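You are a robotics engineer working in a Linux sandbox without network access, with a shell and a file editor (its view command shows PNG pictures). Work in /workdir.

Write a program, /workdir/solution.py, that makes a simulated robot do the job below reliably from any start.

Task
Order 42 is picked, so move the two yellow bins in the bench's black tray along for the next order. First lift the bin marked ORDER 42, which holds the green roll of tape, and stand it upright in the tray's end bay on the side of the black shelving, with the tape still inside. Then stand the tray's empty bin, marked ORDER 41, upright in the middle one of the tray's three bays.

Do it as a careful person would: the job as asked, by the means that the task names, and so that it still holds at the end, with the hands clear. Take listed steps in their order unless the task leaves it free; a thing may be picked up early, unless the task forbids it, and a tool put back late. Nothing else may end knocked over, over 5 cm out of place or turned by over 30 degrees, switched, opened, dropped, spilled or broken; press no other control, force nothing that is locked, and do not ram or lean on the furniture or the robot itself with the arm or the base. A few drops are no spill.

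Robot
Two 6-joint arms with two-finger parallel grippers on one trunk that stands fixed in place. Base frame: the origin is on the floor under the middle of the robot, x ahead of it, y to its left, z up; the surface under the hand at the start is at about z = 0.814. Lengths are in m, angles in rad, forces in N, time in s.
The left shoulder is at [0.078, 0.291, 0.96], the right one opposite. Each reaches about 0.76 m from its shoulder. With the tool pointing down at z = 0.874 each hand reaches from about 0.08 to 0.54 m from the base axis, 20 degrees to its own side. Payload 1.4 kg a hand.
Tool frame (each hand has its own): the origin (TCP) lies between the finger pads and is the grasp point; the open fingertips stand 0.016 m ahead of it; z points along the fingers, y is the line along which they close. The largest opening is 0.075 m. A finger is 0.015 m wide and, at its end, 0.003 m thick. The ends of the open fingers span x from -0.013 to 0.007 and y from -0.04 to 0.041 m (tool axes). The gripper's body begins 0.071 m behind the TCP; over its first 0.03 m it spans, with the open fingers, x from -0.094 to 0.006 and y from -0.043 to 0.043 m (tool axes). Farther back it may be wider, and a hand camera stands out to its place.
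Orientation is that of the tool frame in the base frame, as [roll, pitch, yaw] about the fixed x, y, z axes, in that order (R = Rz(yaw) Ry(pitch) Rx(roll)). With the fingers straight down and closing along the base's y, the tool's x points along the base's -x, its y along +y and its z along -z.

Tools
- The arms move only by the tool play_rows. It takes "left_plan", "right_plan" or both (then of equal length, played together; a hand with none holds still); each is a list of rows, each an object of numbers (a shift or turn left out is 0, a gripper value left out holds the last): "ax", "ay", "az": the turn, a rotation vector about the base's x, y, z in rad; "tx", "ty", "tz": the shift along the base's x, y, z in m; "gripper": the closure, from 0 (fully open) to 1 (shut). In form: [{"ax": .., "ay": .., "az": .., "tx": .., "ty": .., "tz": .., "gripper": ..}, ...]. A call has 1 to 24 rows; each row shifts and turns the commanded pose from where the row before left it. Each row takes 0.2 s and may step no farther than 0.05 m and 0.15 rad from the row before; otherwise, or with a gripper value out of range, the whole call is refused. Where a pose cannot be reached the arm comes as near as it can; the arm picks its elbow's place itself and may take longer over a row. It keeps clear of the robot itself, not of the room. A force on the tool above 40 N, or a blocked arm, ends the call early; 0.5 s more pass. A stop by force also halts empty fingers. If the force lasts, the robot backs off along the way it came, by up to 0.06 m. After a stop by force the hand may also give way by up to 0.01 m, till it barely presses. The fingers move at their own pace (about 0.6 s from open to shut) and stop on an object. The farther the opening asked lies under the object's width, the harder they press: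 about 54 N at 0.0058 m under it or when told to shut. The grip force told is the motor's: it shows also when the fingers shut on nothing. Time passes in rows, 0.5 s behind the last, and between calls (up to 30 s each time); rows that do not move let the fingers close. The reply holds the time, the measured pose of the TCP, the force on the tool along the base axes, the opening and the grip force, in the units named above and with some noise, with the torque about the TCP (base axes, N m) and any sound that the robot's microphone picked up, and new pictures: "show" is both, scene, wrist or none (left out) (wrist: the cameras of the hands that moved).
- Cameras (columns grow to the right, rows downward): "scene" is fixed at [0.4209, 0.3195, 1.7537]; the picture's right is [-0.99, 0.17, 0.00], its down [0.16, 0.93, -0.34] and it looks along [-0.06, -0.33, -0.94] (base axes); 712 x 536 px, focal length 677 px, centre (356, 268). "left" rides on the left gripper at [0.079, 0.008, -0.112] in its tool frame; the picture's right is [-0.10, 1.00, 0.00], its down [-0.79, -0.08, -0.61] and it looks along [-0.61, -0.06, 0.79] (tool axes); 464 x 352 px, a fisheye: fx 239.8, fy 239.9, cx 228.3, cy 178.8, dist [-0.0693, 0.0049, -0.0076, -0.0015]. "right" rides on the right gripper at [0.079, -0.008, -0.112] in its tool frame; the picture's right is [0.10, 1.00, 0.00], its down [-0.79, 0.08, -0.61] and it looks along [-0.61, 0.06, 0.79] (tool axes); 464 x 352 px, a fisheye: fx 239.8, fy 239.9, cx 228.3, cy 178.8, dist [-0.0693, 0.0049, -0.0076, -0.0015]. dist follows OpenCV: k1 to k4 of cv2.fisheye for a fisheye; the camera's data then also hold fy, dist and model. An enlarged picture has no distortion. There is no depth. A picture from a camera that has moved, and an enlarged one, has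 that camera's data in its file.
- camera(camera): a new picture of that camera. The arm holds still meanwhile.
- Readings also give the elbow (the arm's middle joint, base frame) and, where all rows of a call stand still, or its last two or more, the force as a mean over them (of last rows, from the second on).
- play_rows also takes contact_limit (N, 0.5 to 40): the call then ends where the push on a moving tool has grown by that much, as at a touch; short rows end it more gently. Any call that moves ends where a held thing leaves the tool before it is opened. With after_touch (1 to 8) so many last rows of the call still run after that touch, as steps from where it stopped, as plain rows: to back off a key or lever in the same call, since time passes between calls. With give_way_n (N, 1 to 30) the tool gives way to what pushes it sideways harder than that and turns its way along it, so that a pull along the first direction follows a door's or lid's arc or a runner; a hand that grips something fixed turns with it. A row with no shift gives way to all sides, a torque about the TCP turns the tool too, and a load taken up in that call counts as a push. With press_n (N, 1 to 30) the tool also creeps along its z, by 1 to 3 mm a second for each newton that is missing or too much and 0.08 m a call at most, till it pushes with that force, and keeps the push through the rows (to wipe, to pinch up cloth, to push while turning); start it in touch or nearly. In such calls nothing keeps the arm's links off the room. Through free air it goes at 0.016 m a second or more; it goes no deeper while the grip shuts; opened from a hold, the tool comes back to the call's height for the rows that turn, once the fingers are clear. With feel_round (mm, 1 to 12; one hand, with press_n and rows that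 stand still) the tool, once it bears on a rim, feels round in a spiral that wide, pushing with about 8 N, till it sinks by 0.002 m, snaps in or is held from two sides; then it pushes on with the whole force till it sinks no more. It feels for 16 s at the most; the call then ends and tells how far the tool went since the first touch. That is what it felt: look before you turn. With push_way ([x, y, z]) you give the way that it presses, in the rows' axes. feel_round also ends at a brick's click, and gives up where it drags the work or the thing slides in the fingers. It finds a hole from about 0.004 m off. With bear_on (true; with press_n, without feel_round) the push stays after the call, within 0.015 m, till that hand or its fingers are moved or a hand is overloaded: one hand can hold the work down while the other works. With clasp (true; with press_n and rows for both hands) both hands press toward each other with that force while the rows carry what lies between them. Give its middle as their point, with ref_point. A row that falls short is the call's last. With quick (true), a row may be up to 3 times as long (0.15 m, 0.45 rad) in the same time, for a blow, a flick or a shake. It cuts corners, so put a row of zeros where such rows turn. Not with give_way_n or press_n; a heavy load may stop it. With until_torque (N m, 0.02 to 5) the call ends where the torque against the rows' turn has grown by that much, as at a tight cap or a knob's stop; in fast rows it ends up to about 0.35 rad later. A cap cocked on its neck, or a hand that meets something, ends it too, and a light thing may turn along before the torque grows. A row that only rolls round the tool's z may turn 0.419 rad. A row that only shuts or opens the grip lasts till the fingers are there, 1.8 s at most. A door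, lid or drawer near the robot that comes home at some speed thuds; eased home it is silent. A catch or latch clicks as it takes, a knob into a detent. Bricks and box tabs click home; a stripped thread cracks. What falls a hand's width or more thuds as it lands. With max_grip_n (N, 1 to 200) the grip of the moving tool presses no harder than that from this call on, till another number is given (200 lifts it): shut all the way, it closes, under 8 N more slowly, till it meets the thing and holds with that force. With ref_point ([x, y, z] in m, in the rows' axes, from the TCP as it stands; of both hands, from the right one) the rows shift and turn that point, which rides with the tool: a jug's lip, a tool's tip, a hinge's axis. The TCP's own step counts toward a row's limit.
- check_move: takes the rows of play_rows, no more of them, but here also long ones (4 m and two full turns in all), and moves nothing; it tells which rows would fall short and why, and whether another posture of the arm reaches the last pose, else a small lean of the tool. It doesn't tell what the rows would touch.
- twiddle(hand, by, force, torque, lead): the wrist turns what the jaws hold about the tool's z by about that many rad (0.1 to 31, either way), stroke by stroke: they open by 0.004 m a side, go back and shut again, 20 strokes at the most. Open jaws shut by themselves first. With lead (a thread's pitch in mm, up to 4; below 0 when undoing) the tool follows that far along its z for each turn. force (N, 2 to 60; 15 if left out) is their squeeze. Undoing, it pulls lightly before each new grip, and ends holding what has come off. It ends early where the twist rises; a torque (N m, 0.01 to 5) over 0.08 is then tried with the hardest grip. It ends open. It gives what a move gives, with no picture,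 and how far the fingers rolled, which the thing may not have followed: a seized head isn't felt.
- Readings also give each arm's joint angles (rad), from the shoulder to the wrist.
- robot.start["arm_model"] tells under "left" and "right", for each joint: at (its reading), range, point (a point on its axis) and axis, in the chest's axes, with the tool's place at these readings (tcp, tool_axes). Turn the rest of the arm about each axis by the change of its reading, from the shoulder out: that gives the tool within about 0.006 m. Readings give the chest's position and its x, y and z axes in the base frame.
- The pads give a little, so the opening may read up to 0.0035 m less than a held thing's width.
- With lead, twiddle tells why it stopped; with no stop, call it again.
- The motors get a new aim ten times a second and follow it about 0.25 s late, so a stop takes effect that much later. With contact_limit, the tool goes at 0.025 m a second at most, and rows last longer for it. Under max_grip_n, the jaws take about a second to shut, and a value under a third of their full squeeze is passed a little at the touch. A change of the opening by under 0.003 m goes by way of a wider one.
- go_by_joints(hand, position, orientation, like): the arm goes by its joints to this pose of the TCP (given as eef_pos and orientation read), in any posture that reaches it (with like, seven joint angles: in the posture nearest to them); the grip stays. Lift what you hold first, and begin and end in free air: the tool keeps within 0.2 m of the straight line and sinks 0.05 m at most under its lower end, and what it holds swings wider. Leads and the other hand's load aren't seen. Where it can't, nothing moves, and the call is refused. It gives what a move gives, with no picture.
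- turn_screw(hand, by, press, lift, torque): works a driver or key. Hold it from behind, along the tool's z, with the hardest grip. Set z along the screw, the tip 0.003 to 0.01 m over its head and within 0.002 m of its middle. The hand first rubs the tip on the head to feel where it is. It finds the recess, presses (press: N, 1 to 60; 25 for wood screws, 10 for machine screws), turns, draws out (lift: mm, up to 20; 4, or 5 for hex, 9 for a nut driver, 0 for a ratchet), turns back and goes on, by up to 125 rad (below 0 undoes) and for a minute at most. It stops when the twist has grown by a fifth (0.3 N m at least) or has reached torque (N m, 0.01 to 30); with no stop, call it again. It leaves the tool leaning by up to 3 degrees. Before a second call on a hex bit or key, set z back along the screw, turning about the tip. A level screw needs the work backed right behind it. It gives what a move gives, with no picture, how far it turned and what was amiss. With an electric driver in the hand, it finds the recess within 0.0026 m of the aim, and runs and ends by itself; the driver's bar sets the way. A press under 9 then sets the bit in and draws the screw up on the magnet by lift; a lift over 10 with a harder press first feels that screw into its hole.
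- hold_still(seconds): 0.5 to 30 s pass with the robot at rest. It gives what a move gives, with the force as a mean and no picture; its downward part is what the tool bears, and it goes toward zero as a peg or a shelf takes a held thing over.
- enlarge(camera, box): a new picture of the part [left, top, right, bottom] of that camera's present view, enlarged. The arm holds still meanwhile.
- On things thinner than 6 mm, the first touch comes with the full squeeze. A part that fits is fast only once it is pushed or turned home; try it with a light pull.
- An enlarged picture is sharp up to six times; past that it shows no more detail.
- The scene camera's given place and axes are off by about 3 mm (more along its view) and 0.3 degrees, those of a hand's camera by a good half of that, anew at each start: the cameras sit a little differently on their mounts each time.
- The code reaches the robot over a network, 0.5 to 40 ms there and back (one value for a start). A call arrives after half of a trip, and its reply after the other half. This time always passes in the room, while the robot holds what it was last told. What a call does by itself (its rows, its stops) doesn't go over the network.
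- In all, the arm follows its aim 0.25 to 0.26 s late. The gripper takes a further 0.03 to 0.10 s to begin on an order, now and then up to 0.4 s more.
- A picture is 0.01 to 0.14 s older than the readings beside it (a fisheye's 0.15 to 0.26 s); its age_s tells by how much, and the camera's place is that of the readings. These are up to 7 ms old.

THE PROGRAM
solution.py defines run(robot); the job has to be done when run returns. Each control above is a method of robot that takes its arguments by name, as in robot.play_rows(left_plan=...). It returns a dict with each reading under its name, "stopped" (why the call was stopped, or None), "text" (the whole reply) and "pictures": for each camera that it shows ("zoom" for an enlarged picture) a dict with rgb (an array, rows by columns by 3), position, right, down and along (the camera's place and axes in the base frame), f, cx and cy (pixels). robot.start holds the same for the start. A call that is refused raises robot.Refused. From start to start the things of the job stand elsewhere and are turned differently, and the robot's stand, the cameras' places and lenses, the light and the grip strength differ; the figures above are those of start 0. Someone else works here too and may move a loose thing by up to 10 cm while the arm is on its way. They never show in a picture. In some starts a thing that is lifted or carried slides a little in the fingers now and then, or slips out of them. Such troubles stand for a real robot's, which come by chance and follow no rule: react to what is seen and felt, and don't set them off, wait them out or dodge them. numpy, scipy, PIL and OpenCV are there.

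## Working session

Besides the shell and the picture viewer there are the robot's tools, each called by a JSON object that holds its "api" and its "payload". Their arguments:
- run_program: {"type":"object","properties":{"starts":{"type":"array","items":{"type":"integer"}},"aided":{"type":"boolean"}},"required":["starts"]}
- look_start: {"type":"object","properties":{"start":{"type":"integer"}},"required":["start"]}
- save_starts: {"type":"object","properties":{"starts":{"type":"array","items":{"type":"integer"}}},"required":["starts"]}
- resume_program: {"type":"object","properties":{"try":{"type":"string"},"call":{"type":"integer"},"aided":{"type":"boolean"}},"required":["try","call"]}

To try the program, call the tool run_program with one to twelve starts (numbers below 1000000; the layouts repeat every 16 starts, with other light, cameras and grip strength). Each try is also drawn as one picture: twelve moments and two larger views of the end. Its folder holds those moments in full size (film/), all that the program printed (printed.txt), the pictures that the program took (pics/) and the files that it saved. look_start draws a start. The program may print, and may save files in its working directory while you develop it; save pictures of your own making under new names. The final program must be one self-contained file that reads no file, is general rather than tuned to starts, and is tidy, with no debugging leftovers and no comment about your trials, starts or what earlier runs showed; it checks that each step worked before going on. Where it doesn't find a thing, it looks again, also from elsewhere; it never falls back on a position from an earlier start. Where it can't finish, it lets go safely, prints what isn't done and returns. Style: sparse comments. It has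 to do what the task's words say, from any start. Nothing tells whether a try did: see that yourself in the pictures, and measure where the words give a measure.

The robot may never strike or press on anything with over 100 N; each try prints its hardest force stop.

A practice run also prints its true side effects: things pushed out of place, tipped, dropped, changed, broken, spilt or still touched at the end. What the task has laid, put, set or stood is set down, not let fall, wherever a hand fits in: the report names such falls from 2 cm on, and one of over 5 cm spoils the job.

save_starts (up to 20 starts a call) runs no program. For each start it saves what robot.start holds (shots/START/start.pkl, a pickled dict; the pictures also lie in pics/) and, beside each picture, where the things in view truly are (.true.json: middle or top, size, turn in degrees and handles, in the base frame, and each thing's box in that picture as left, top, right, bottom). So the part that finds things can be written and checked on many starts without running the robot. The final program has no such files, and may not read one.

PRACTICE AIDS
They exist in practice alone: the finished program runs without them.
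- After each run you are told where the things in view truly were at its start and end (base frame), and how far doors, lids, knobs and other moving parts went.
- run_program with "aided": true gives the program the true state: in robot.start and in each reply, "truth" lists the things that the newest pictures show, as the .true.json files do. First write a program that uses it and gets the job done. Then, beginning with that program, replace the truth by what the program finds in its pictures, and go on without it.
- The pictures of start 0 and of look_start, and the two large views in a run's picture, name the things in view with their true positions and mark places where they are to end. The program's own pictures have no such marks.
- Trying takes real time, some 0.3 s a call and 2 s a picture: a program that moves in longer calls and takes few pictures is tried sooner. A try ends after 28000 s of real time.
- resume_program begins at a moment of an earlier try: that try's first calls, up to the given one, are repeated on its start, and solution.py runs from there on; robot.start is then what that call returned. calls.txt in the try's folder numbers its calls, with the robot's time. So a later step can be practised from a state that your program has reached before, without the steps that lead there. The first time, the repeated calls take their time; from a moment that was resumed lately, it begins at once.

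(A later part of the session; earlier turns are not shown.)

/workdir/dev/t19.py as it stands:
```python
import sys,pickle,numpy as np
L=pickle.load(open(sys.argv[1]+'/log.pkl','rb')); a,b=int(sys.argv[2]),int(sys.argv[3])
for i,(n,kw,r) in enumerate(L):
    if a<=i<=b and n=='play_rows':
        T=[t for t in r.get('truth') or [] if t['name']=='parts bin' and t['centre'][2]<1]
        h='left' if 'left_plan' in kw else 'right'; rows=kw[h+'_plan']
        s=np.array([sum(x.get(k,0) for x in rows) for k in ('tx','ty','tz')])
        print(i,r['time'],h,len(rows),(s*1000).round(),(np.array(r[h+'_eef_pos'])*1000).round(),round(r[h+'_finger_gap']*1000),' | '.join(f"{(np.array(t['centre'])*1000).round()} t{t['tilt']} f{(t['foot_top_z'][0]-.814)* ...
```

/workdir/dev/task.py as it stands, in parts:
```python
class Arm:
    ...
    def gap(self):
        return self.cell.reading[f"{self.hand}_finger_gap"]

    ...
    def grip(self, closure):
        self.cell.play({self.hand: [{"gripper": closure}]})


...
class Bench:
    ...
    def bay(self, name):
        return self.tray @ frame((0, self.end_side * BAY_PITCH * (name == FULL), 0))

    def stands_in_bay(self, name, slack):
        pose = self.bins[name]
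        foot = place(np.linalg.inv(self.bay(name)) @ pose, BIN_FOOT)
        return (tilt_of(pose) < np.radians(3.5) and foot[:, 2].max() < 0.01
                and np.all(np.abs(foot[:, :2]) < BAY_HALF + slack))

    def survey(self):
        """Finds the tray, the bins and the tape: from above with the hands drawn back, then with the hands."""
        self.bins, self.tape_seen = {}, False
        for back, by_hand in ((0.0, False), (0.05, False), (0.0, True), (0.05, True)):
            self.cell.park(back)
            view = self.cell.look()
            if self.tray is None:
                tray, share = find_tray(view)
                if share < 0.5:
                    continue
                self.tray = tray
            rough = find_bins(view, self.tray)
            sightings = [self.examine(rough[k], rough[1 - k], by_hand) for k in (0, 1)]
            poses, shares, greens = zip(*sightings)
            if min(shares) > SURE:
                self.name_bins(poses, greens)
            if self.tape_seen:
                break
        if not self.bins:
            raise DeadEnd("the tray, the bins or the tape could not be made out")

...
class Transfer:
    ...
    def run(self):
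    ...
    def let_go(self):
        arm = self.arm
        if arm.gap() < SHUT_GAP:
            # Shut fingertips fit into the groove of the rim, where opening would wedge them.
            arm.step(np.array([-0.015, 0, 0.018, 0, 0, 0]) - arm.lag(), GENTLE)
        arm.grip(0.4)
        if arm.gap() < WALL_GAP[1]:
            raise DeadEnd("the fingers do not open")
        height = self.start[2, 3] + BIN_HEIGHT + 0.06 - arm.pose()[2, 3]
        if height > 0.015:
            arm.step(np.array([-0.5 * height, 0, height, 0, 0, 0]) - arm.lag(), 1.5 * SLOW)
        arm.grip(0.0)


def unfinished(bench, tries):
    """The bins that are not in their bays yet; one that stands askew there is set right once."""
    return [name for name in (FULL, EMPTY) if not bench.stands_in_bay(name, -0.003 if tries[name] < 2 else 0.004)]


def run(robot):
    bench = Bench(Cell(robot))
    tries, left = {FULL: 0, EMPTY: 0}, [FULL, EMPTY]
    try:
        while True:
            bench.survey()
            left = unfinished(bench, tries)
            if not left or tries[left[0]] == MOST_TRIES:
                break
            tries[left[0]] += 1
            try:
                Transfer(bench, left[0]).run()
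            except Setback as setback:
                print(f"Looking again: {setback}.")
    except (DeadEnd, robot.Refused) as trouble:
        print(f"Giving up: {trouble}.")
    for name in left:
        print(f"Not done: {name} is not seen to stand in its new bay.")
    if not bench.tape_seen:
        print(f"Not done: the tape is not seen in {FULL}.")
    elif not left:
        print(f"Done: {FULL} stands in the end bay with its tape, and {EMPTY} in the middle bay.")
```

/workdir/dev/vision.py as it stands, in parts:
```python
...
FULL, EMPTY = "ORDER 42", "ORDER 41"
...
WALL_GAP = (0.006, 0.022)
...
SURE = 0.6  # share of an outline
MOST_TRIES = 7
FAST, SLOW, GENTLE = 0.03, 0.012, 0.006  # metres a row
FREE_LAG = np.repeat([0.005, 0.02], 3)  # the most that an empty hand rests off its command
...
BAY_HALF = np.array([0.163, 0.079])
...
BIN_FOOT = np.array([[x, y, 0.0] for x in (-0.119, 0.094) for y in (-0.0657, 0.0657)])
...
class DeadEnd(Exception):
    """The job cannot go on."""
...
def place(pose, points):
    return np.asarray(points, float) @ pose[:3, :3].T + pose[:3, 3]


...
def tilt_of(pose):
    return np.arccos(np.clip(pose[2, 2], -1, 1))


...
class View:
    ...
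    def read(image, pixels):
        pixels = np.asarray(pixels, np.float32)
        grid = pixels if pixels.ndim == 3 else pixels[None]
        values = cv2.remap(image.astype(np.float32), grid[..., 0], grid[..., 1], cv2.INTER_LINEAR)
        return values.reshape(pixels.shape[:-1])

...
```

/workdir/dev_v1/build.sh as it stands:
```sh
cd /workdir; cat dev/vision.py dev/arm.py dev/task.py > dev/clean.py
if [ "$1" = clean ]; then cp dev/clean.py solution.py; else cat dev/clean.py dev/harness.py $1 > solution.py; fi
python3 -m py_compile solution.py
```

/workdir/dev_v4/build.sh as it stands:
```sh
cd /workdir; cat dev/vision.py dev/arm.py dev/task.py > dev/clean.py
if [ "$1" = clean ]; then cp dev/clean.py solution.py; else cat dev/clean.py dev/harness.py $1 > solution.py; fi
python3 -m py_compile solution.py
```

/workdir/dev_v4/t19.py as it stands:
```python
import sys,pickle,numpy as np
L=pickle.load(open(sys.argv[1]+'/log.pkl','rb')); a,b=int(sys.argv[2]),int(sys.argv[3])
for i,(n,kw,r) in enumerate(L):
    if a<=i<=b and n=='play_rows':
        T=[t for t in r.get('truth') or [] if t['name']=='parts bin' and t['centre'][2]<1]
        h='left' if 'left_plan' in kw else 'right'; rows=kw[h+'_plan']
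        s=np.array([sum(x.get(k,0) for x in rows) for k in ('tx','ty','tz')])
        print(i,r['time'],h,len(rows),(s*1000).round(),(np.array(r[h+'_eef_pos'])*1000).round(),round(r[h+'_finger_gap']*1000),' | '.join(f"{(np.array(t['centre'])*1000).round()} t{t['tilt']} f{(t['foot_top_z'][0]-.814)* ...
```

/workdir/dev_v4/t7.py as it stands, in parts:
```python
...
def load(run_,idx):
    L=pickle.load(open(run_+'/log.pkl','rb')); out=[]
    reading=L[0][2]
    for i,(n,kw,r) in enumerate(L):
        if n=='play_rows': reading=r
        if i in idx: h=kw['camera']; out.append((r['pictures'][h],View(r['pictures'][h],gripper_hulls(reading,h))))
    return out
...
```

{"api": "run_program", "payload": {"starts": [4111,4100,4105,4106,4107,4108,4109,4110,4112,4113,4114,4115], "aided": true}}

```text
start 4111: the program ran to its end; ended at 135 s after 129 calls; force stops 0; side effects: none; picture: runs/028_start4111/film.png
truly, at the start (base frame, m): parts bin middle [0.529, -0.034, 0.877], turned -89.0 degrees; right tray bay top [0.483, -0.206, 0.814], turned -90.0 degrees; parts bin middle [0.531, 0.133, 0.877], turned -90.0 degrees; middle tray bay top [0.483, -0.038, 0.814], turned -90.0 degrees; insulating tape middle [0.516, -0.034, 0.827], turned -90.0 degrees
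truly, at the end (base frame, m): parts bin middle [0.484, -0.206, 0.877], turned -90.0 degrees; right tray bay top [0.483, -0.206, 0.814], turned -90.0 degrees; parts bin middle [0.476, -0.036, 0.877], turned -90.0 degrees; middle tray bay top [0.483, -0.038, 0.814], turned -90.0 degrees; insulating tape middle [0.471, -0.221, 0.827], turned -90.0 degrees
truly, parts that move: clamp lever turns from 0 (shut) to 75 (open) degrees: 0 at the start, 0 to 0 on the way, 0 at the end; tablet holder slides from 0 (shut) to 60 (open) mm: -0 at the start, -0 to -0 on the way, -0 at the end
DROP ORDER 42 leg 3 share 0.52 gap 0.0
track! #39 t=41 est [ 491 -163  912] y0.2 t0.3 f34 TRUE d[  3 -18  23] y-1 t11 f-1 err[5 -0 -3 | -0.1 1.4 -0.7] lag[-0 -4 2 | -0.1 -0.4 -0.1] gap0.0
Looking again: ORDER 42 slipped out of the fingers.
DROP ORDER 41 leg 4 share 0.25 gap 11.1
track! #120 t=124 est [482 -39 878] y-0.7 t0.4 f0 TRUE d[ 6 -3  1] y0 t0 f0 err[-4 -7 5 | -0.6 -2.8 0.5] lag[-6 -6 -15 | 0.1 2.5 -0.3] gap10.8 L0.65 0.99
Looking again: ORDER 41 has slid to the fingertips.
Done: ORDER 42 stands in the end bay with its tape, and ORDER 41 in the middle bay.

start 4100: the program ran to its end; ended at 216 s after 205 calls; force stops 0; side effects: none; picture: runs/028_start4100/film.png
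truly, at the start (base frame, m): parts bin middle [0.487, 0.066, 0.877], turned -89.0 degrees; right tray bay top [0.483, -0.106, 0.814], turned -90.0 degrees; parts bin middle [0.489, 0.233, 0.877], turned -90.0 degrees; middle tray bay top [0.483, 0.062, 0.814], turned -90.0 degrees; insulating tape middle [0.473, 0.066, 0.827], turned -90.0 degrees
truly, at the end (base frame, m): parts bin middle [0.482, -0.11, 0.877], turned -90.0 degrees; right tray bay top [0.483, -0.106, 0.814], turned -90.0 degrees; parts bin middle [0.484, 0.062, 0.877], turned -90.0 degrees; middle tray bay top [0.483, 0.062, 0.814], turned -90.0 degrees; parts bin middle [0.17, -0.633, 1.061], turned -179.0 degrees; insulating tape middle [0.466, -0.088, 0.827], turned -94.0 degrees
truly, parts that move: clamp lever turns from 0 (shut) to 75 (open) degrees: 0 at the start, 0 to 0 on the way, 0 at the end; tablet holder slides from 0 (shut) to 60 (open) mm: -0 at the start, -0 to -0 on the way, -0 at the end
DROP ORDER 42 leg 2 share 0.70 gap 0.0
track! #31 t=35 est [481 -15 911] y-0.1 t0.3 f33 TRUE d[ -1 -16  23] y1 t10 f-1 err[-4 10 -4 | 0.9 -1.2 4.4] lag[1 -2 3 | -0.2 -0.6 -0.1] gap0.0
Looking again: ORDER 42 slipped out of the fingers.
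track! #69 t=74 est [477 -71 893] y1.3 t1.6 f12 TRUE d[-3  5  0] y1 t1 f14 err[-1 9 -2 | 1.3 -1.4 4.4] lag[-1 2 -0 | 1.0 -0.2 0.7] gap11.2 L0.78 0.99
Looking again: ORDER 42 has slid to the fingertips.
DROP ORDER 41 leg 3 share 0.59 gap 12.0
track! #154 t=161 est [486 111 892] y0.4 t0.1 f15 TRUE d[-3  5  1] y0 t0 f14 err[1 2 4 | 1.8 -2.9 -1.8] lag[-5 -12 -13 | -2.6 2.2 -0.4] gap11.0 L0.85 0.97
Looking again: ORDER 41 has slid to the fingertips.
sight! #169 t=178 est [484  99 886] y-0.5 t7.4 f0 TRUE d[-26  38   9] y-2 t0 f0 err[-1 2 3 | 0.4 -2.6 -1.8] lag[-1 1 -6 | 0.0 0.5 -0.1] gap75.0 0.59
take!  #169 t=178 est [484  99 886] y-0.5 t7.4 f0 TRUE d[-26  38   9] y-2 t0 f0 err[-1 2 3 | 0.4 -2.6 -1.8] lag[-1 1 -6 | 0.0 0.5 -0.1] gap75.0 0.59
Looking again: ORDER 41 is not where the hand expected it.
Done: ORDER 42 stands in the end bay with its tape, and ORDER 41 in the middle bay.

start 4105: the program ran to its end; ended at 132 s after 126 calls; force stops 0; side effects: none; picture: runs/028_start4105/film.png
truly, at the start (base frame, m): parts bin middle [0.497, 0.016, 0.877], turned -89.0 degrees; right tray bay top [0.533, -0.156, 0.814], turned -90.0 degrees; parts bin middle [0.498, 0.183, 0.877], turned -90.0 degrees; middle tray bay top [0.533, 0.013, 0.814], turned -90.0 degrees; insulating tape middle [0.484, 0.016, 0.827], turned -90.0 degrees
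truly, at the end (base frame, m): parts bin middle [0.534, -0.158, 0.877], turned -90.0 degrees; right tray bay top [0.533, -0.156, 0.814], turned -90.0 degrees; parts bin middle [0.536, 0.013, 0.877], turned -90.0 degrees; middle tray bay top [0.533, 0.013, 0.814], turned -90.0 degrees; insulating tape middle [0.521, -0.173, 0.827], turned -93.0 degrees; parts bin middle [0.22, -0.683, 1.061], turned -179.0 degrees
truly, parts that move: clamp lever turns from 0 (shut) to 75 (open) degrees: 0 at the start, 0 to 0 on the way, 0 at the end
DROP ORDER 42 leg 3 share 0.59 gap 0.0
track! #36 t=41 est [ 535 -113  913] y-0.2 t0.7 f33 TRUE d[  5 -14  24] y1 t10 f-1 err[2 -1 -0 | -3.7 0.5 5.2] lag[-1 -4 -7 | -1.1 1.1 0.1] gap0.0
Looking again: ORDER 42 slipped out of the fingers.
DROP ORDER 41 leg 4 share 0.19 gap 11.8
track! #116 t=121 est [539  16 888] y0.5 t4.6 f5 TRUE d[ 3 -2  3] y0 t6 f-1 err[7 3 -2 | 1.1 2.4 0.2] lag[-1 -3 -0 | -0.9 0.2 -0.3] gap11.7 L0.64 0.97
Looking again: ORDER 41 has slid to the fingertips.
Done: ORDER 42 stands in the end bay with its tape, and ORDER 41 in the middle bay.

start 4106: the program ran to its end; ended at 161 s after 152 calls; force stops 0; side effects: none; picture: runs/028_start4106/film.png
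truly, at the start (base frame, m): parts bin middle [0.464, 0.066, 0.877], turned -89.0 degrees; right tray bay top [0.433, -0.106, 0.814], turned -90.0 degrees; parts bin middle [0.466, 0.233, 0.877], turned -90.0 degrees; middle tray bay top [0.433, 0.063, 0.814], turned -90.0 degrees; insulating tape middle [0.451, 0.066, 0.827], turned -90.0 degrees
truly, at the end (base frame, m): parts bin middle [0.438, -0.105, 0.877], turned -90.0 degrees; right tray bay top [0.433, -0.106, 0.814], turned -90.0 degrees; parts bin middle [0.438, 0.064, 0.877], turned -90.0 degrees; middle tray bay top [0.433, 0.063, 0.814], turned -90.0 degrees; insulating tape middle [0.424, -0.115, 0.827], turned -91.0 degrees
truly, parts that move: clamp lever turns from 0 (shut) to 75 (open) degrees: 0 at the start, 0 to 0 on the way, 0 at the end; tablet holder slides from 0 (shut) to 60 (open) mm: -0 at the start, -0 to -0 on the way, -0 at the end
DROP ORDER 42 leg 3 share 0.60 gap 0.1
track! #35 t=39 est [438 -64 912] y-0.4 t0.3 f34 TRUE d[ -1 -11  24] y1 t9 f-1 err[1 -2 -9 | -2.3 -2.6 1.1] lag[-1 -2 0 | 0.2 -0.4 0.1] gap0.1
Looking again: ORDER 42 slipped out of the fingers.
DROP ORDER 41 leg 1 share 0.28 gap 0.1
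track! #104 t=112 est [446 188 910] y-0.2 t0.2 f32 TRUE d[-11 -36  33] y-1 t0 f0 err[3 -3 -6 | -0.7 3.8 2.7] lag[1 -1 -4 | 0.2 0.6 0.0] gap0.1
Looking again: ORDER 41 slipped out of the fingers.
Done: ORDER 42 stands in the end bay with its tape, and ORDER 41 in the middle bay.

start 4107: the program ran to its end; ended at 192 s after 182 calls; force stops 0; side effects: none; picture: runs/028_start4107/film.png
truly, at the start (base frame, m): parts bin middle [0.536, 0.066, 0.877], turned -89.0 degrees; right tray bay top [0.533, -0.106, 0.814], turned -90.0 degrees; parts bin middle [0.537, 0.233, 0.877], turned -90.0 degrees; middle tray bay top [0.533, 0.063, 0.814], turned -90.0 degrees; insulating tape middle [0.523, 0.066, 0.827], turned -90.0 degrees
truly, at the end (base frame, m): parts bin middle [0.531, -0.105, 0.877], turned -91.0 degrees; right tray bay top [0.533, -0.106, 0.814], turned -90.0 degrees; parts bin middle [0.538, 0.061, 0.877], turned -90.0 degrees; middle tray bay top [0.533, 0.063, 0.814], turned -90.0 degrees; parts bin middle [0.22, -0.633, 1.061], turned -179.0 degrees; insulating tape middle [0.518, -0.106, 0.827], turned -92.0 degrees
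truly, parts that move: clamp lever turns from 0 (shut) to 75 (open) degrees: 0 at the start, 0 to 0 on the way, 0 at the end
DROP ORDER 42 leg 3 share 0.27 gap 11.2
track! #45 t=43 est [529 -50 891] y1.0 t4.3 f8 TRUE d[ 5 -2  1] y0 t5 f7 err[-10 -0 0 | 1.8 -0.6 -0.8] lag[-11 -15 -13 | -4.2 2.7 0.1] gap11.0 L0.47 0.99
Looking again: ORDER 42 has slid to the fingertips.
sight! #93 t=96 est [540 233 878] y0.3 t0.0 f0 TRUE d[-34  -7   1] y0 t0 f0 err[0 0 0 | 0.0 0.0 0.0] lag[0 0 -1 | -0.1 0.3 0.1] gap74.8 1.00
take!  #93 t=96 est [540 233 878] y0.3 t0.0 f0 TRUE d[-34  -7   1] y0 t0 f0 err[0 0 0 | 0.0 0.0 0.0] lag[0 0 -1 | -0.1 0.3 0.1] gap74.8 1.00
Looking again: ORDER 41 is not where the hand expected it.
DROP ORDER 41 leg 4 share 0.49 gap 11.3
track! #141 t=144 est [546  76 930] y0.8 t3.3 f46 TRUE d[12 -8 45] y2 t7 f-1 err[2 -0 3 | -0.4 0.0 1.0] lag[-10 -15 -24 | -0.9 4.0 -0.9] gap11.3 L0.20
Looking again: ORDER 41 cannot be made out in the fingers.
Done: ORDER 42 stands in the end bay with its tape, and ORDER 41 in the middle bay.

start 4108: the program ran to its end; ended at 137 s after 132 calls; force stops 0; side effects: none; picture: runs/028_start4108/film.png
truly, at the start (base frame, m): parts bin middle [0.512, -0.034, 0.877], turned -89.0 degrees; right tray bay top [0.483, -0.206, 0.814], turned -90.0 degrees; parts bin middle [0.514, 0.133, 0.877], turned -90.0 degrees; middle tray bay top [0.483, -0.038, 0.814], turned -90.0 degrees; insulating tape middle [0.499, -0.034, 0.827], turned -90.0 degrees
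truly, at the end (base frame, m): parts bin middle [0.482, -0.205, 0.877], turned -90.0 degrees; right tray bay top [0.483, -0.206, 0.814], turned -90.0 degrees; parts bin middle [0.447, -0.04, 0.877], turned -88.0 degrees; middle tray bay top [0.483, -0.038, 0.814], turned -90.0 degrees; insulating tape middle [0.475, -0.194, 0.827], turned -89.0 degrees
truly, parts that move: clamp lever turns from 0 (shut) to 75 (open) degrees: 0 at the start, 0 to 0 on the way, 0 at the end; tablet holder slides from 0 (shut) to 60 (open) mm: -0 at the start, -0 to -0 on the way, -0 at the end
DROP ORDER 42 leg 2 share 0.32 gap 11.1
track! #32 t=32 est [ 492 -106  894] y-0.7 t2.0 f14 TRUE d[-3 -5  2] y-1 t2 f13 err[-3 -3 -3 | 0.3 1.7 -0.2] lag[-6 -11 -8 | -2.6 2.0 0.3] gap10.9 L0.77 1.00
Looking again: ORDER 42 has slid to the fingertips.
DROP ORDER 41 leg 2 share 0.16 gap 11.3
track! #110 t=110 est [496  41 893] y0.5 t3.4 f11 TRUE d[-3 -1  1] y0 t4 f10 err[1 -6 5 | 0.7 -3.5 1.7] lag[-5 -6 -16 | -0.1 2.1 -0.4] gap11.2 L0.78 1.00
Looking again: ORDER 41 has slid to the fingertips.
sight! #125 t=129 est [495  27 890] y0.7 t11.3 f1 TRUE d[48 67 13] y2 t0 f0 err[-1 -7 5 | -1.0 -3.6 1.8] lag[-6 3 -7 | 0.3 1.9 -0.7] gap75.1 0.00
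take!  #125 t=129 est [495  27 890] y0.7 t11.3 f1 TRUE d[48 67 13] y2 t0 f0 err[-1 -7 5 | -1.0 -3.6 1.8] lag[-6 3 -7 | 0.3 1.9 -0.7] gap75.1 0.00
Looking again: ORDER 41 is not where the hand expected it.
Done: ORDER 42 stands in the end bay with its tape, and ORDER 41 in the middle bay.

start 4109: the program ran to its end; ended at 131 s after 124 calls; force stops 0; side effects: none; picture: runs/028_start4109/film.png
truly, at the start (base frame, m): parts bin middle [0.573, 0.066, 0.877], turned -89.0 degrees; right tray bay top [0.533, -0.106, 0.814], turned -90.0 degrees; parts bin middle [0.574, 0.233, 0.877], turned -90.0 degrees; middle tray bay top [0.533, 0.062, 0.814], turned -90.0 degrees; insulating tape middle [0.559, 0.066, 0.827], turned -90.0 degrees
truly, at the end (base frame, m): parts bin middle [0.535, -0.107, 0.877], turned -90.0 degrees; right tray bay top [0.533, -0.106, 0.814], turned -90.0 degrees; parts bin middle [0.528, 0.065, 0.877], turned -90.0 degrees; middle tray bay top [0.533, 0.062, 0.814], turned -90.0 degrees; parts bin middle [0.22, -0.633, 1.061], turned -179.0 degrees; insulating tape middle [0.519, -0.078, 0.827], turned -92.0 degrees
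truly, parts that move: clamp lever turns from 0 (shut) to 75 (open) degrees: 0 at the start, 0 to 0 on the way, 0 at the end
DROP ORDER 42 leg 2 share 0.30 gap 11.4
track! #35 t=39 est [539 -18 891] y1.4 t0.9 f12 TRUE d[ 5 -3 -1] y1 t1 f13 err[-6 -3 -3 | 1.5 1.0 -2.3] lag[-4 -4 -12 | -1.9 2.1 -0.6] gap11.2 L0.68 1.00
Looking again: ORDER 42 has slid to the fingertips.
DROP ORDER 41 leg 4 share 0.56 gap 12.0
track! #114 t=120 est [531  68 884] y-0.1 t5.7 f-0 TRUE d[ 2 -1  0] y0 t6 f-1 err[-0 -4 -3 | 1.7 -0.6 -0.6] lag[2 -5 -1 | -0.7 -0.1 0.1] gap11.9 L0.62 1.00
Looking again: ORDER 41 has slid to the fingertips.
Done: ORDER 42 stands in the end bay with its tape, and ORDER 41 in the middle bay.

start 4110: the program ran to its end; ended at 179 s after 172 calls; force stops 0; side effects: none; picture: runs/028_start4110/film.png
truly, at the start (base frame, m): parts bin middle [0.454, 0.016, 0.877], turned -89.0 degrees; right tray bay top [0.433, -0.156, 0.814], turned -90.0 degrees; parts bin middle [0.455, 0.183, 0.877], turned -90.0 degrees; middle tray bay top [0.433, 0.012, 0.814], turned -90.0 degrees; insulating tape middle [0.44, 0.016, 0.827], turned -90.0 degrees
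truly, at the end (base frame, m): parts bin middle [0.437, -0.156, 0.877], turned -90.0 degrees; right tray bay top [0.433, -0.156, 0.814], turned -90.0 degrees; parts bin middle [0.44, 0.009, 0.877], turned -90.0 degrees; middle tray bay top [0.433, 0.012, 0.814], turned -90.0 degrees; insulating tape middle [0.421, -0.128, 0.827], turned -91.0 degrees
truly, parts that move: clamp lever turns from 0 (shut) to 75 (open) degrees: 0 at the start, 0 to 0 on the way, 0 at the end; tablet holder slides from 0 (shut) to 60 (open) mm: -0 at the start, -0 to -0 on the way, -0 at the end
DROP ORDER 42 leg 2 share 0.13 gap 11.9
track! #40 t=44 est [448 -58 895] y0.3 t3.3 f13 TRUE d[15  3  3] y0 t3 f11 err[10 2 -1 | -1.2 1.7 -1.7] lag[-6 -6 -14 | -2.5 2.1 0.6] gap11.2 L0.68 0.96
Looking again: ORDER 42 has slid to the fingertips.
sight! #91 t=94 est [467 190 878] y0.7 t0.0 f0 TRUE d[-15  19   1] y1 t0 f0 err[0 0 0 | 0.0 0.0 0.0] lag[3 -0 0 | -0.1 -0.2 0.1] gap74.9 0.99 0.98
take!  #91 t=94 est [467 190 878] y0.7 t0.0 f0 TRUE d[-15  19   1] y1 t0 f0 err[0 0 0 | 0.0 0.0 0.0] lag[3 -0 0 | -0.1 -0.2 0.1] gap74.9 0.99 0.98
Looking again: ORDER 41 is not where it stood.
track! #120 t=124 est [468 134 894] y0.0 t2.7 f13 TRUE d[12  5  4] y0 t2 f10 err[13 6 3 | 0.5 -0.8 -1.8] lag[-4 -4 -9 | -0.5 1.8 -0.4] gap11.3 L0.80 0.98
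Looking again: ORDER 41 has slid to the fingertips.
DROP ORDER 41 leg 2 share 0.24 gap 10.9
Done: ORDER 42 stands in the end bay with its tape, and ORDER 41 in the middle bay.

start 4112: the program ran to its end; ended at 176 s after 170 calls; force stops 0; side effects: none; picture: runs/028_start4112/film.png
truly, at the start (base frame, m): parts bin middle [0.45, 0.066, 0.877], turned -89.0 degrees; right tray bay top [0.433, -0.106, 0.814], turned -90.0 degrees; parts bin middle [0.452, 0.233, 0.877], turned -90.0 degrees; middle tray bay top [0.433, 0.062, 0.814], turned -90.0 degrees; insulating tape middle [0.436, 0.066, 0.827], turned -90.0 degrees
truly, at the end (base frame, m): parts bin middle [0.439, -0.108, 0.877], turned -90.0 degrees; right tray bay top [0.433, -0.106, 0.814], turned -90.0 degrees; parts bin middle [0.438, 0.061, 0.877], turned -90.0 degrees; middle tray bay top [0.433, 0.062, 0.814], turned -90.0 degrees; insulating tape middle [0.427, -0.112, 0.827], turned -91.0 degrees
truly, parts that move: clamp lever turns from 0 (shut) to 75 (open) degrees: 0 at the start, 0 to 0 on the way, 0 at the end; tablet holder slides from 0 (shut) to 60 (open) mm: -0 at the start, -0 to -0 on the way, -0 at the end
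DROP ORDER 42 leg 1 share 0.36 gap 0.0
track! #30 t=34 est [440  22 911] y-0.3 t0.1 f33 TRUE d[  6 -30  34] y2 t0 f0 err[-3 5 -1 | -0.3 -1.7 2.8] lag[0 -1 3 | 0.6 -0.4 0.4] gap0.0
Looking again: ORDER 42 slipped out of the fingers.
sight! #82 t=86 est [452 231 877] y0.3 t0.0 f-0 TRUE d[51  6  0] y1 t0 f0 err[0 0 0 | 0.0 0.0 0.0] lag[4 0 1 | -0.2 -0.2 -0.1] gap74.9 0.90
take!  #82 t=86 est [452 231 877] y0.3 t0.0 f-0 TRUE d[51  6  0] y1 t0 f0 err[0 0 0 | 0.0 0.0 0.0] lag[4 0 1 | -0.2 -0.2 -0.1] gap74.9 0.90
Looking again: ORDER 41 is not where the hand expected it.
DROP ORDER 41 leg 3 share 0.26 gap 12.0
track! #121 t=123 est [429 106 891] y0.4 t3.8 f9 TRUE d[ 1 -1 -3] y1 t4 f10 err[0 -2 -4 | -0.0 -0.2 -0.4] lag[2 -4 6 | -1.4 -1.3 0.1] gap12.0 L0.71 0.99
Looking again: ORDER 41 has slid to the fingertips.
Done: ORDER 42 stands in the end bay with its tape, and ORDER 41 in the middle bay.

start 4113: the program ran to its end; ended at 119 s after 105 calls; force stops 0; side effects: none; picture: runs/028_start4113/film.png
truly, at the start (base frame, m): parts bin middle [0.524, 0.016, 0.877], turned -89.0 degrees; right tray bay top [0.483, -0.156, 0.814], turned -90.0 degrees; parts bin middle [0.525, 0.183, 0.877], turned -90.0 degrees; middle tray bay top [0.483, 0.013, 0.814], turned -90.0 degrees; insulating tape middle [0.511, 0.016, 0.827], turned -90.0 degrees
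truly, at the end (base frame, m): parts bin middle [0.489, -0.157, 0.877], turned -90.0 degrees; right tray bay top [0.483, -0.156, 0.814], turned -90.0 degrees; parts bin middle [0.483, 0.016, 0.877], turned -89.0 degrees; middle tray bay top [0.483, 0.013, 0.814], turned -90.0 degrees; insulating tape middle [0.475, -0.157, 0.827], turned -91.0 degrees; parts bin middle [0.17, -0.683, 1.061], turned -179.0 degrees
truly, parts that move: clamp lever turns from 0 (shut) to 75 (open) degrees: 0 at the start, 0 to 0 on the way, 0 at the end; tablet holder slides from 0 (shut) to 60 (open) mm: -0 at the start, -0 to -0 on the way, -0 at the end
DROP ORDER 42 leg 3 share 0.10 gap 11.3
sight! #55 t=62 est [524 183 878] y0.3 t0.0 f0 TRUE d[28 -6  1] y0 t0 f0 err[0 0 0 | 0.0 0.0 0.0] lag[-0 -1 -2 | -0.1 0.5 0.2] gap75.1 0.97 0.98
take!  #55 t=62 est [524 183 878] y0.3 t0.0 f0 TRUE d[28 -6  1] y0 t0 f0 err[0 0 0 | 0.0 0.0 0.0] lag[-0 -1 -2 | -0.1 0.5 0.2] gap75.1 0.97 0.98
Looking again: ORDER 41 is not where it stood.
DROP ORDER 41 leg 4 share 0.34 gap 11.6
track! #95 t=106 est [481  16 888] y1.1 t3.2 f7 TRUE d[ 0 -2  4] y1 t6 f-1 err[-3 0 6 | -2.7 1.3 -0.2] lag[4 -7 6 | -1.2 -1.1 0.0] gap11.5 L0.80 0.97
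Looking again: ORDER 41 has slid to the fingertips.
Done: ORDER 42 stands in the end bay with its tape, and ORDER 41 in the middle bay.

start 4114: the program ran to its end; ended at 163 s after 159 calls; force stops 0; side effects: none; picture: runs/028_start4114/film.png
truly, at the start (base frame, m): parts bin middle [0.398, 0.066, 0.877], turned -89.0 degrees; right tray bay top [0.433, -0.106, 0.814], turned -90.0 degrees; parts bin middle [0.399, 0.233, 0.877], turned -90.0 degrees; middle tray bay top [0.433, 0.063, 0.814], turned -90.0 degrees; insulating tape middle [0.385, 0.066, 0.827], turned -90.0 degrees
truly, at the end (base frame, m): parts bin middle [0.436, -0.108, 0.877], turned -90.0 degrees; right tray bay top [0.433, -0.106, 0.814], turned -90.0 degrees; parts bin middle [0.433, 0.057, 0.877], turned -90.0 degrees; middle tray bay top [0.433, 0.063, 0.814], turned -90.0 degrees; insulating tape middle [0.422, -0.101, 0.827], turned -90.0 degrees
truly, parts that move: clamp lever turns from 0 (shut) to 75 (open) degrees: 0 at the start, 0 to 0 on the way, 0 at the end
DROP ORDER 42 leg 2 share 0.68 gap 10.9
track! #36 t=36 est [421 -11 893] y-0.5 t1.0 f14 TRUE d[-3  1  1] y-1 t1 f13 err[-7 8 0 | 1.1 -1.1 0.3] lag[-4 -7 -10 | -1.8 1.6 0.3] gap10.9 L0.76 0.97
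Looking again: ORDER 42 has slid to the fingertips.
sight! #84 t=86 est [395 238 878] y0.0 t0.0 f0 TRUE d[-34  12   1] y0 t0 f0 err[0 0 0 | 0.0 0.0 0.0] lag[4 1 3 | -0.2 -0.6 -0.1] gap74.8 0.99
take!  #84 t=86 est [395 238 878] y0.0 t0.0 f0 TRUE d[-34  12   1] y0 t0 f0 err[0 0 0 | 0.0 0.0 0.0] lag[4 1 3 | -0.2 -0.6 -0.1] gap74.8 0.99
Looking again: ORDER 41 is not where the hand expected it.
DROP ORDER 41 leg 1 share 0.36 gap 0.0
track! #112 t=115 est [427 188 910] y-0.1 t0.1 f33 TRUE d[ -3 -31  33] y0 t0 f0 err[-7 4 6 | 0.0 -1.3 -2.0] lag[-1 0 -5 | 0.4 0.5 -0.3] gap0.0
Looking again: ORDER 41 slipped out of the fingers.
Done: ORDER 42 stands in the end bay with its tape, and ORDER 41 in the middle bay.

start 4115: the program ran to its end; ended at 140 s after 138 calls; force stops 0; side effects: none; picture: runs/028_start4115/film.png
truly, at the start (base frame, m): parts bin middle [0.508, 0.016, 0.877], turned -89.0 degrees; right tray bay top [0.483, -0.156, 0.814], turned -90.0 degrees; parts bin middle [0.493, 0.189, 0.877], turned -88.0 degrees; middle tray bay top [0.483, 0.012, 0.814], turned -90.0 degrees; insulating tape middle [0.494, 0.016, 0.827], turned -90.0 degrees
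truly, at the end (base frame, m): parts bin middle [0.478, -0.15, 0.877], turned -91.0 degrees; right tray bay top [0.483, -0.156, 0.814], turned -90.0 degrees; parts bin middle [0.486, 0.012, 0.877], turned -90.0 degrees; middle tray bay top [0.483, 0.012, 0.814], turned -90.0 degrees; insulating tape middle [0.466, -0.149, 0.827], turned -93.0 degrees; parts bin middle [0.17, -0.683, 1.061], turned -179.0 degrees
truly, parts that move: clamp lever turns from 0 (shut) to 75 (open) degrees: 0 at the start, 0 to 0 on the way, 0 at the end
DROP ORDER 42 leg 4 share 0.55 gap 11.0
track! #41 t=41 est [ 474 -138  884] y0.0 t5.8 f-0 TRUE d[-7  5 -1] y1 t6 f0 err[-5 7 1 | 2.6 0.0 -0.0] lag[-9 -15 -6 | -4.4 2.1 0.4] gap11.1 L0.49 1.00
Looking again: ORDER 42 has slid to the fingertips.
sight! #52 t=53 est [488 194 878] y1.3 t0.0 f0 TRUE d[22 20  1] y2 t0 f0 err[0 0 0 | 0.0 0.0 0.0] lag[5 1 0 | -0.3 -0.3 -0.1] gap75.0 1.00
take!  #52 t=53 est [488 194 878] y1.3 t0.0 f0 TRUE d[22 20  1] y2 t0 f0 err[0 0 0 | 0.0 0.0 0.0] lag[5 1 0 | -0.3 -0.3 -0.1] gap75.0 1.00
Looking again: ORDER 41 is not where the hand expected it.
DROP ORDER 41 leg 3 share 0.83 gap 11.4
track! #91 t=90 est [471  68 900] y0.2 t6.9 f11 TRUE d[-6  7 12] y2 t6 f3 err[-8 3 3 | 0.4 -2.7 -4.1] lag[-2 -4 -14 | 0.0 1.3 -0.2] gap11.3 L0.53 0.99
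Looking again: ORDER 41 has slid to the fingertips.
Done: ORDER 42 stands in the end bay with its tape, and ORDER 41 in the middle bay.
```

```bash
cd /workdir; python3 dev/t19.py runs/028_start4108 116 128; echo; python3 dev/t19.py runs/028_start4100 160 172; python3 - <<'E'
import pickle
for r,a,b in (('4108',119,125),('4100',163,169)):
    L=pickle.load(open(f'runs/028_start{r}/log.pkl','rb'))
    print([(i,L[i][2]['left_force']) for i in range(a,b) if L[i][0]=='play_rows'])
print([t for t in L[0][2]['truth'] if 'bay' in t['name']])
E
```

```text
116 118.6 left 12 [-240.  170.   44.] [ 226.  280. 1042.] 75 [ 482. -205.  877.] t0 f0 | [498.  28. 889.] t11 f-1
120 122.5 left 12 [ 194. -211.   -1.] [ 405.   81. 1040.] 75 [ 482. -205.  877.] t0 f0 | [498.  28. 889.] t11 f-1
123 125.8 left 9 [ 61.  -0. -55.] [463.  82. 985.] 75 [ 482. -205.  877.] t0 f0 | [447. -40. 877.] t0 f0
124 128.7 left 7 [ 23.   9. -49.] [489.  88. 940.] 75 [ 482. -205.  877.] t0 f0 | [447. -40. 877.] t0 f0
126 130.6 left 2 [0. 0. 0.] [490.  88. 938.] 45 [ 482. -205.  877.] t0 f0 | [447. -40. 877.] t0 f0
127 132.5 left 7 [-30.  -3.  76.] [ 458.   88. 1000.] 45 [ 482. -205.  877.] t0 f0 | [447. -40. 877.] t0 f0
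128 133.6 left 2 [0. 0. 0.] [ 458.   88. 1005.] 75 [ 482. -205.  877.] t0 f0 | [447. -40. 877.] t0 f0

160 169.8 left 11 [-229.  118.   43.] [ 224.  281. 1041.] 75 [ 482. -110.  877.] t0 f0 | [486.  94. 885.] t7 f-1
164 172.8 left 10 [ 185. -131.  -17.] [ 407.  150. 1023.] 75 [ 482. -110.  877.] t0 f0 | [486.  94. 885.] t7 f-1
167 175.5 left 8 [ 49.   1. -44.] [453. 150. 981.] 75 [ 482. -110.  877.] t0 f0 | [510.  61. 877.] t0 f0
168 178.5 left 7 [ 23.   7. -52.] [478. 156. 934.] 75 [ 482. -110.  877.] t0 f0 | [510.  61. 877.] t0 f0
170 180.3 left 2 [0. 0. 0.] [478. 156. 932.] 45 [ 482. -110.  877.] t0 f0 | [509.  71. 877.] t0 f0
171 182.2 left 7 [-37.  -2.  79.] [ 443.  155. 1000.] 45 [ 482. -110.  877.] t0 f0 | [507.  74. 877.] t0 f0
172 183.3 left 2 [0. 0. 0.] [ 443.  156. 1001.] 75 [ 482. -110.  877.] t0 f0 | [507.  74. 877.] t0 f0
[(120, [-4.7, 5.7, -4.0]), (123, [-5.2, 1.2, -1.3]), (124, [0.8, -0.8, 1.6])]
[(164, [-3.7, 3.5, -3.1]), (167, [-5.8, 2.5, -2.4]), (168, [-0.1, -0.1, 0.7])]
[{'name': 'right tray bay', 'top': [0.483, -0.106, 0.814], 'size': [0.158, 0.326], 'yaw': -90.0}, {'name': 'middle tray bay', 'top': [0.483, 0.062, 0.814], 'size': [0.158, 0.326], 'yaw': -90.0}]
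```

```bash
cd /workdir; python3 - <<'E'
p='dev/task.py'; s=open(p).read()
s=s.replace('''        arm.grip(0.4)
        if arm.gap() < WALL_GAP[1]:
            raise DeadEnd("the fingers do not open")
''','''        if arm.gap() < WALL_GAP[1]:
            arm.grip(0.4)
        if arm.gap() < WALL_GAP[1]:
            raise DeadEnd("the fingers do not open")
''')
a=s.index("    def stands_in_bay"); b=s.index("    def survey")
s=s[:a]+'''    def stands_in_bay(self, name, neatly):
        pose = self.bins[name]
        foot = place(np.linalg.inv(self.bay(name)) @ pose, BIN_FOOT)
        upright = tilt_of(pose) < np.radians(3.5) and foot[:, 2].max() < 0.01
        if neatly:
            return upright and np.all(np.abs(foot - BIN_FOOT)[:, :2] < (0.022, 0.0105))
        return upright and np.all(np.abs(foot[:, :2]) < BAY_HALF + 0.004)

'''+s[b:]
a=s.index("def unfinished"); b=s.index("def run(robot)")
s=s[:a]+'''def unfinished(bench, tries):
    """The bins that are not in their bays yet; one that stands askew there is set right while it has its turn."""
    neatly = {FULL: tries[FULL] < NEAT_TRIES and not tries[EMPTY], EMPTY: tries[EMPTY] < NEAT_TRIES}
    return [name for name in (FULL, EMPTY) if not bench.stands_in_bay(name, neatly[name])]


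'''+s[b:]
open(p,'w').write(s)
p='dev/vision.py'; s=open(p).read()
s=s.replace("MOST_TRIES = 7\n","NEAT_TRIES, MOST_TRIES = 4, 8\n")
open(p,'w').write(s)
E
sh dev/build.sh clean; python3 -m pyflakes solution.py 2>&1 | head; awk 'length>118' solution.py; wc -l solution.py; sed -n '/^class Transfer/,$p' solution.py | sed -n '/def set_down/,$p'; cp solution.py dev/clean_v5.py
```

```text
python3.13: No module named pyflakes
880 solution.py
    def set_down(self):
        """Lowers the bin till the tray bears it and the arm no longer hangs below its command."""
        arm = self.arm
        for _ in range(5):
            height = clearance(self.tray, self.bin_pose())
            if height > 0.003 and arm.lag()[2] > -0.005:
                arm.step(np.array([0, 0, -height, 0, 0, 0]), GENTLE)
            # The joints spring back as the tray takes over the weight.
            if not arm.step(-arm.lag() * (0, 0, 1, 1, 1, 0) - (0, 0, 0.003, 0, 0, 0), GENTLE):
                break
            if arm.lag()[2] < (0.001 if clearance(self.tray, self.bin_pose()) < 0.003 else -0.002):
                break

    def let_go(self):
        arm = self.arm
        if arm.gap() < SHUT_GAP:
            # Shut fingertips fit into the groove of the rim, where opening would wedge them.
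            arm.step(np.array([-0.015, 0, 0.018, 0, 0, 0]) - arm.lag(), GENTLE)
        if arm.gap() < WALL_GAP[1]:
            arm.grip(0.4)
        if arm.gap() < WALL_GAP[1]:
            raise DeadEnd("the fingers do not open")
        height = self.start[2, 3] + BIN_HEIGHT + 0.06 - arm.pose()[2, 3]
        if height > 0.015:
            arm.step(np.array([-0.5 * height, 0, height, 0, 0, 0]) - arm.lag(), 1.5 * SLOW)
        arm.grip(0.0)


def unfinished(bench, tries):
    """The bins that are not in their bays yet; one that stands askew there is set right while it has its turn."""
    neatly = {FULL: tries[FULL] < NEAT_TRIES and not tries[EMPTY], EMPTY: tries[EMPTY] < NEAT_TRIES}
    return [name for name in (FULL, EMPTY) if not bench.stands_in_bay(name, neatly[name])]


def run(robot):
    bench = Bench(Cell(robot))
    tries, left = {FULL: 0, EMPTY: 0}, [FULL, EMPTY]
    try:
        while True:
            bench.survey()
            left = unfinished(bench, tries)
            if not left or tries[left[0]] == MOST_TRIES:
                break
            tries[left[0]] += 1
            try:
                Transfer(bench, left[0]).run()
            except Setback as setback:
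                print(f"Looking again: {setback}.")
    except (DeadEnd, robot.Refused) as trouble:
        print(f"Giving up: {trouble}.")
    for name in left:
        print(f"Not done: {name} is not seen to stand in its new bay.")
    if not bench.tape_seen:
        print(f"Not done: the tape is not seen in {FULL}.")
    elif not left:
        print(f"Done: {FULL} stands in the end bay with its tape, and {EMPTY} in the middle bay.")
```

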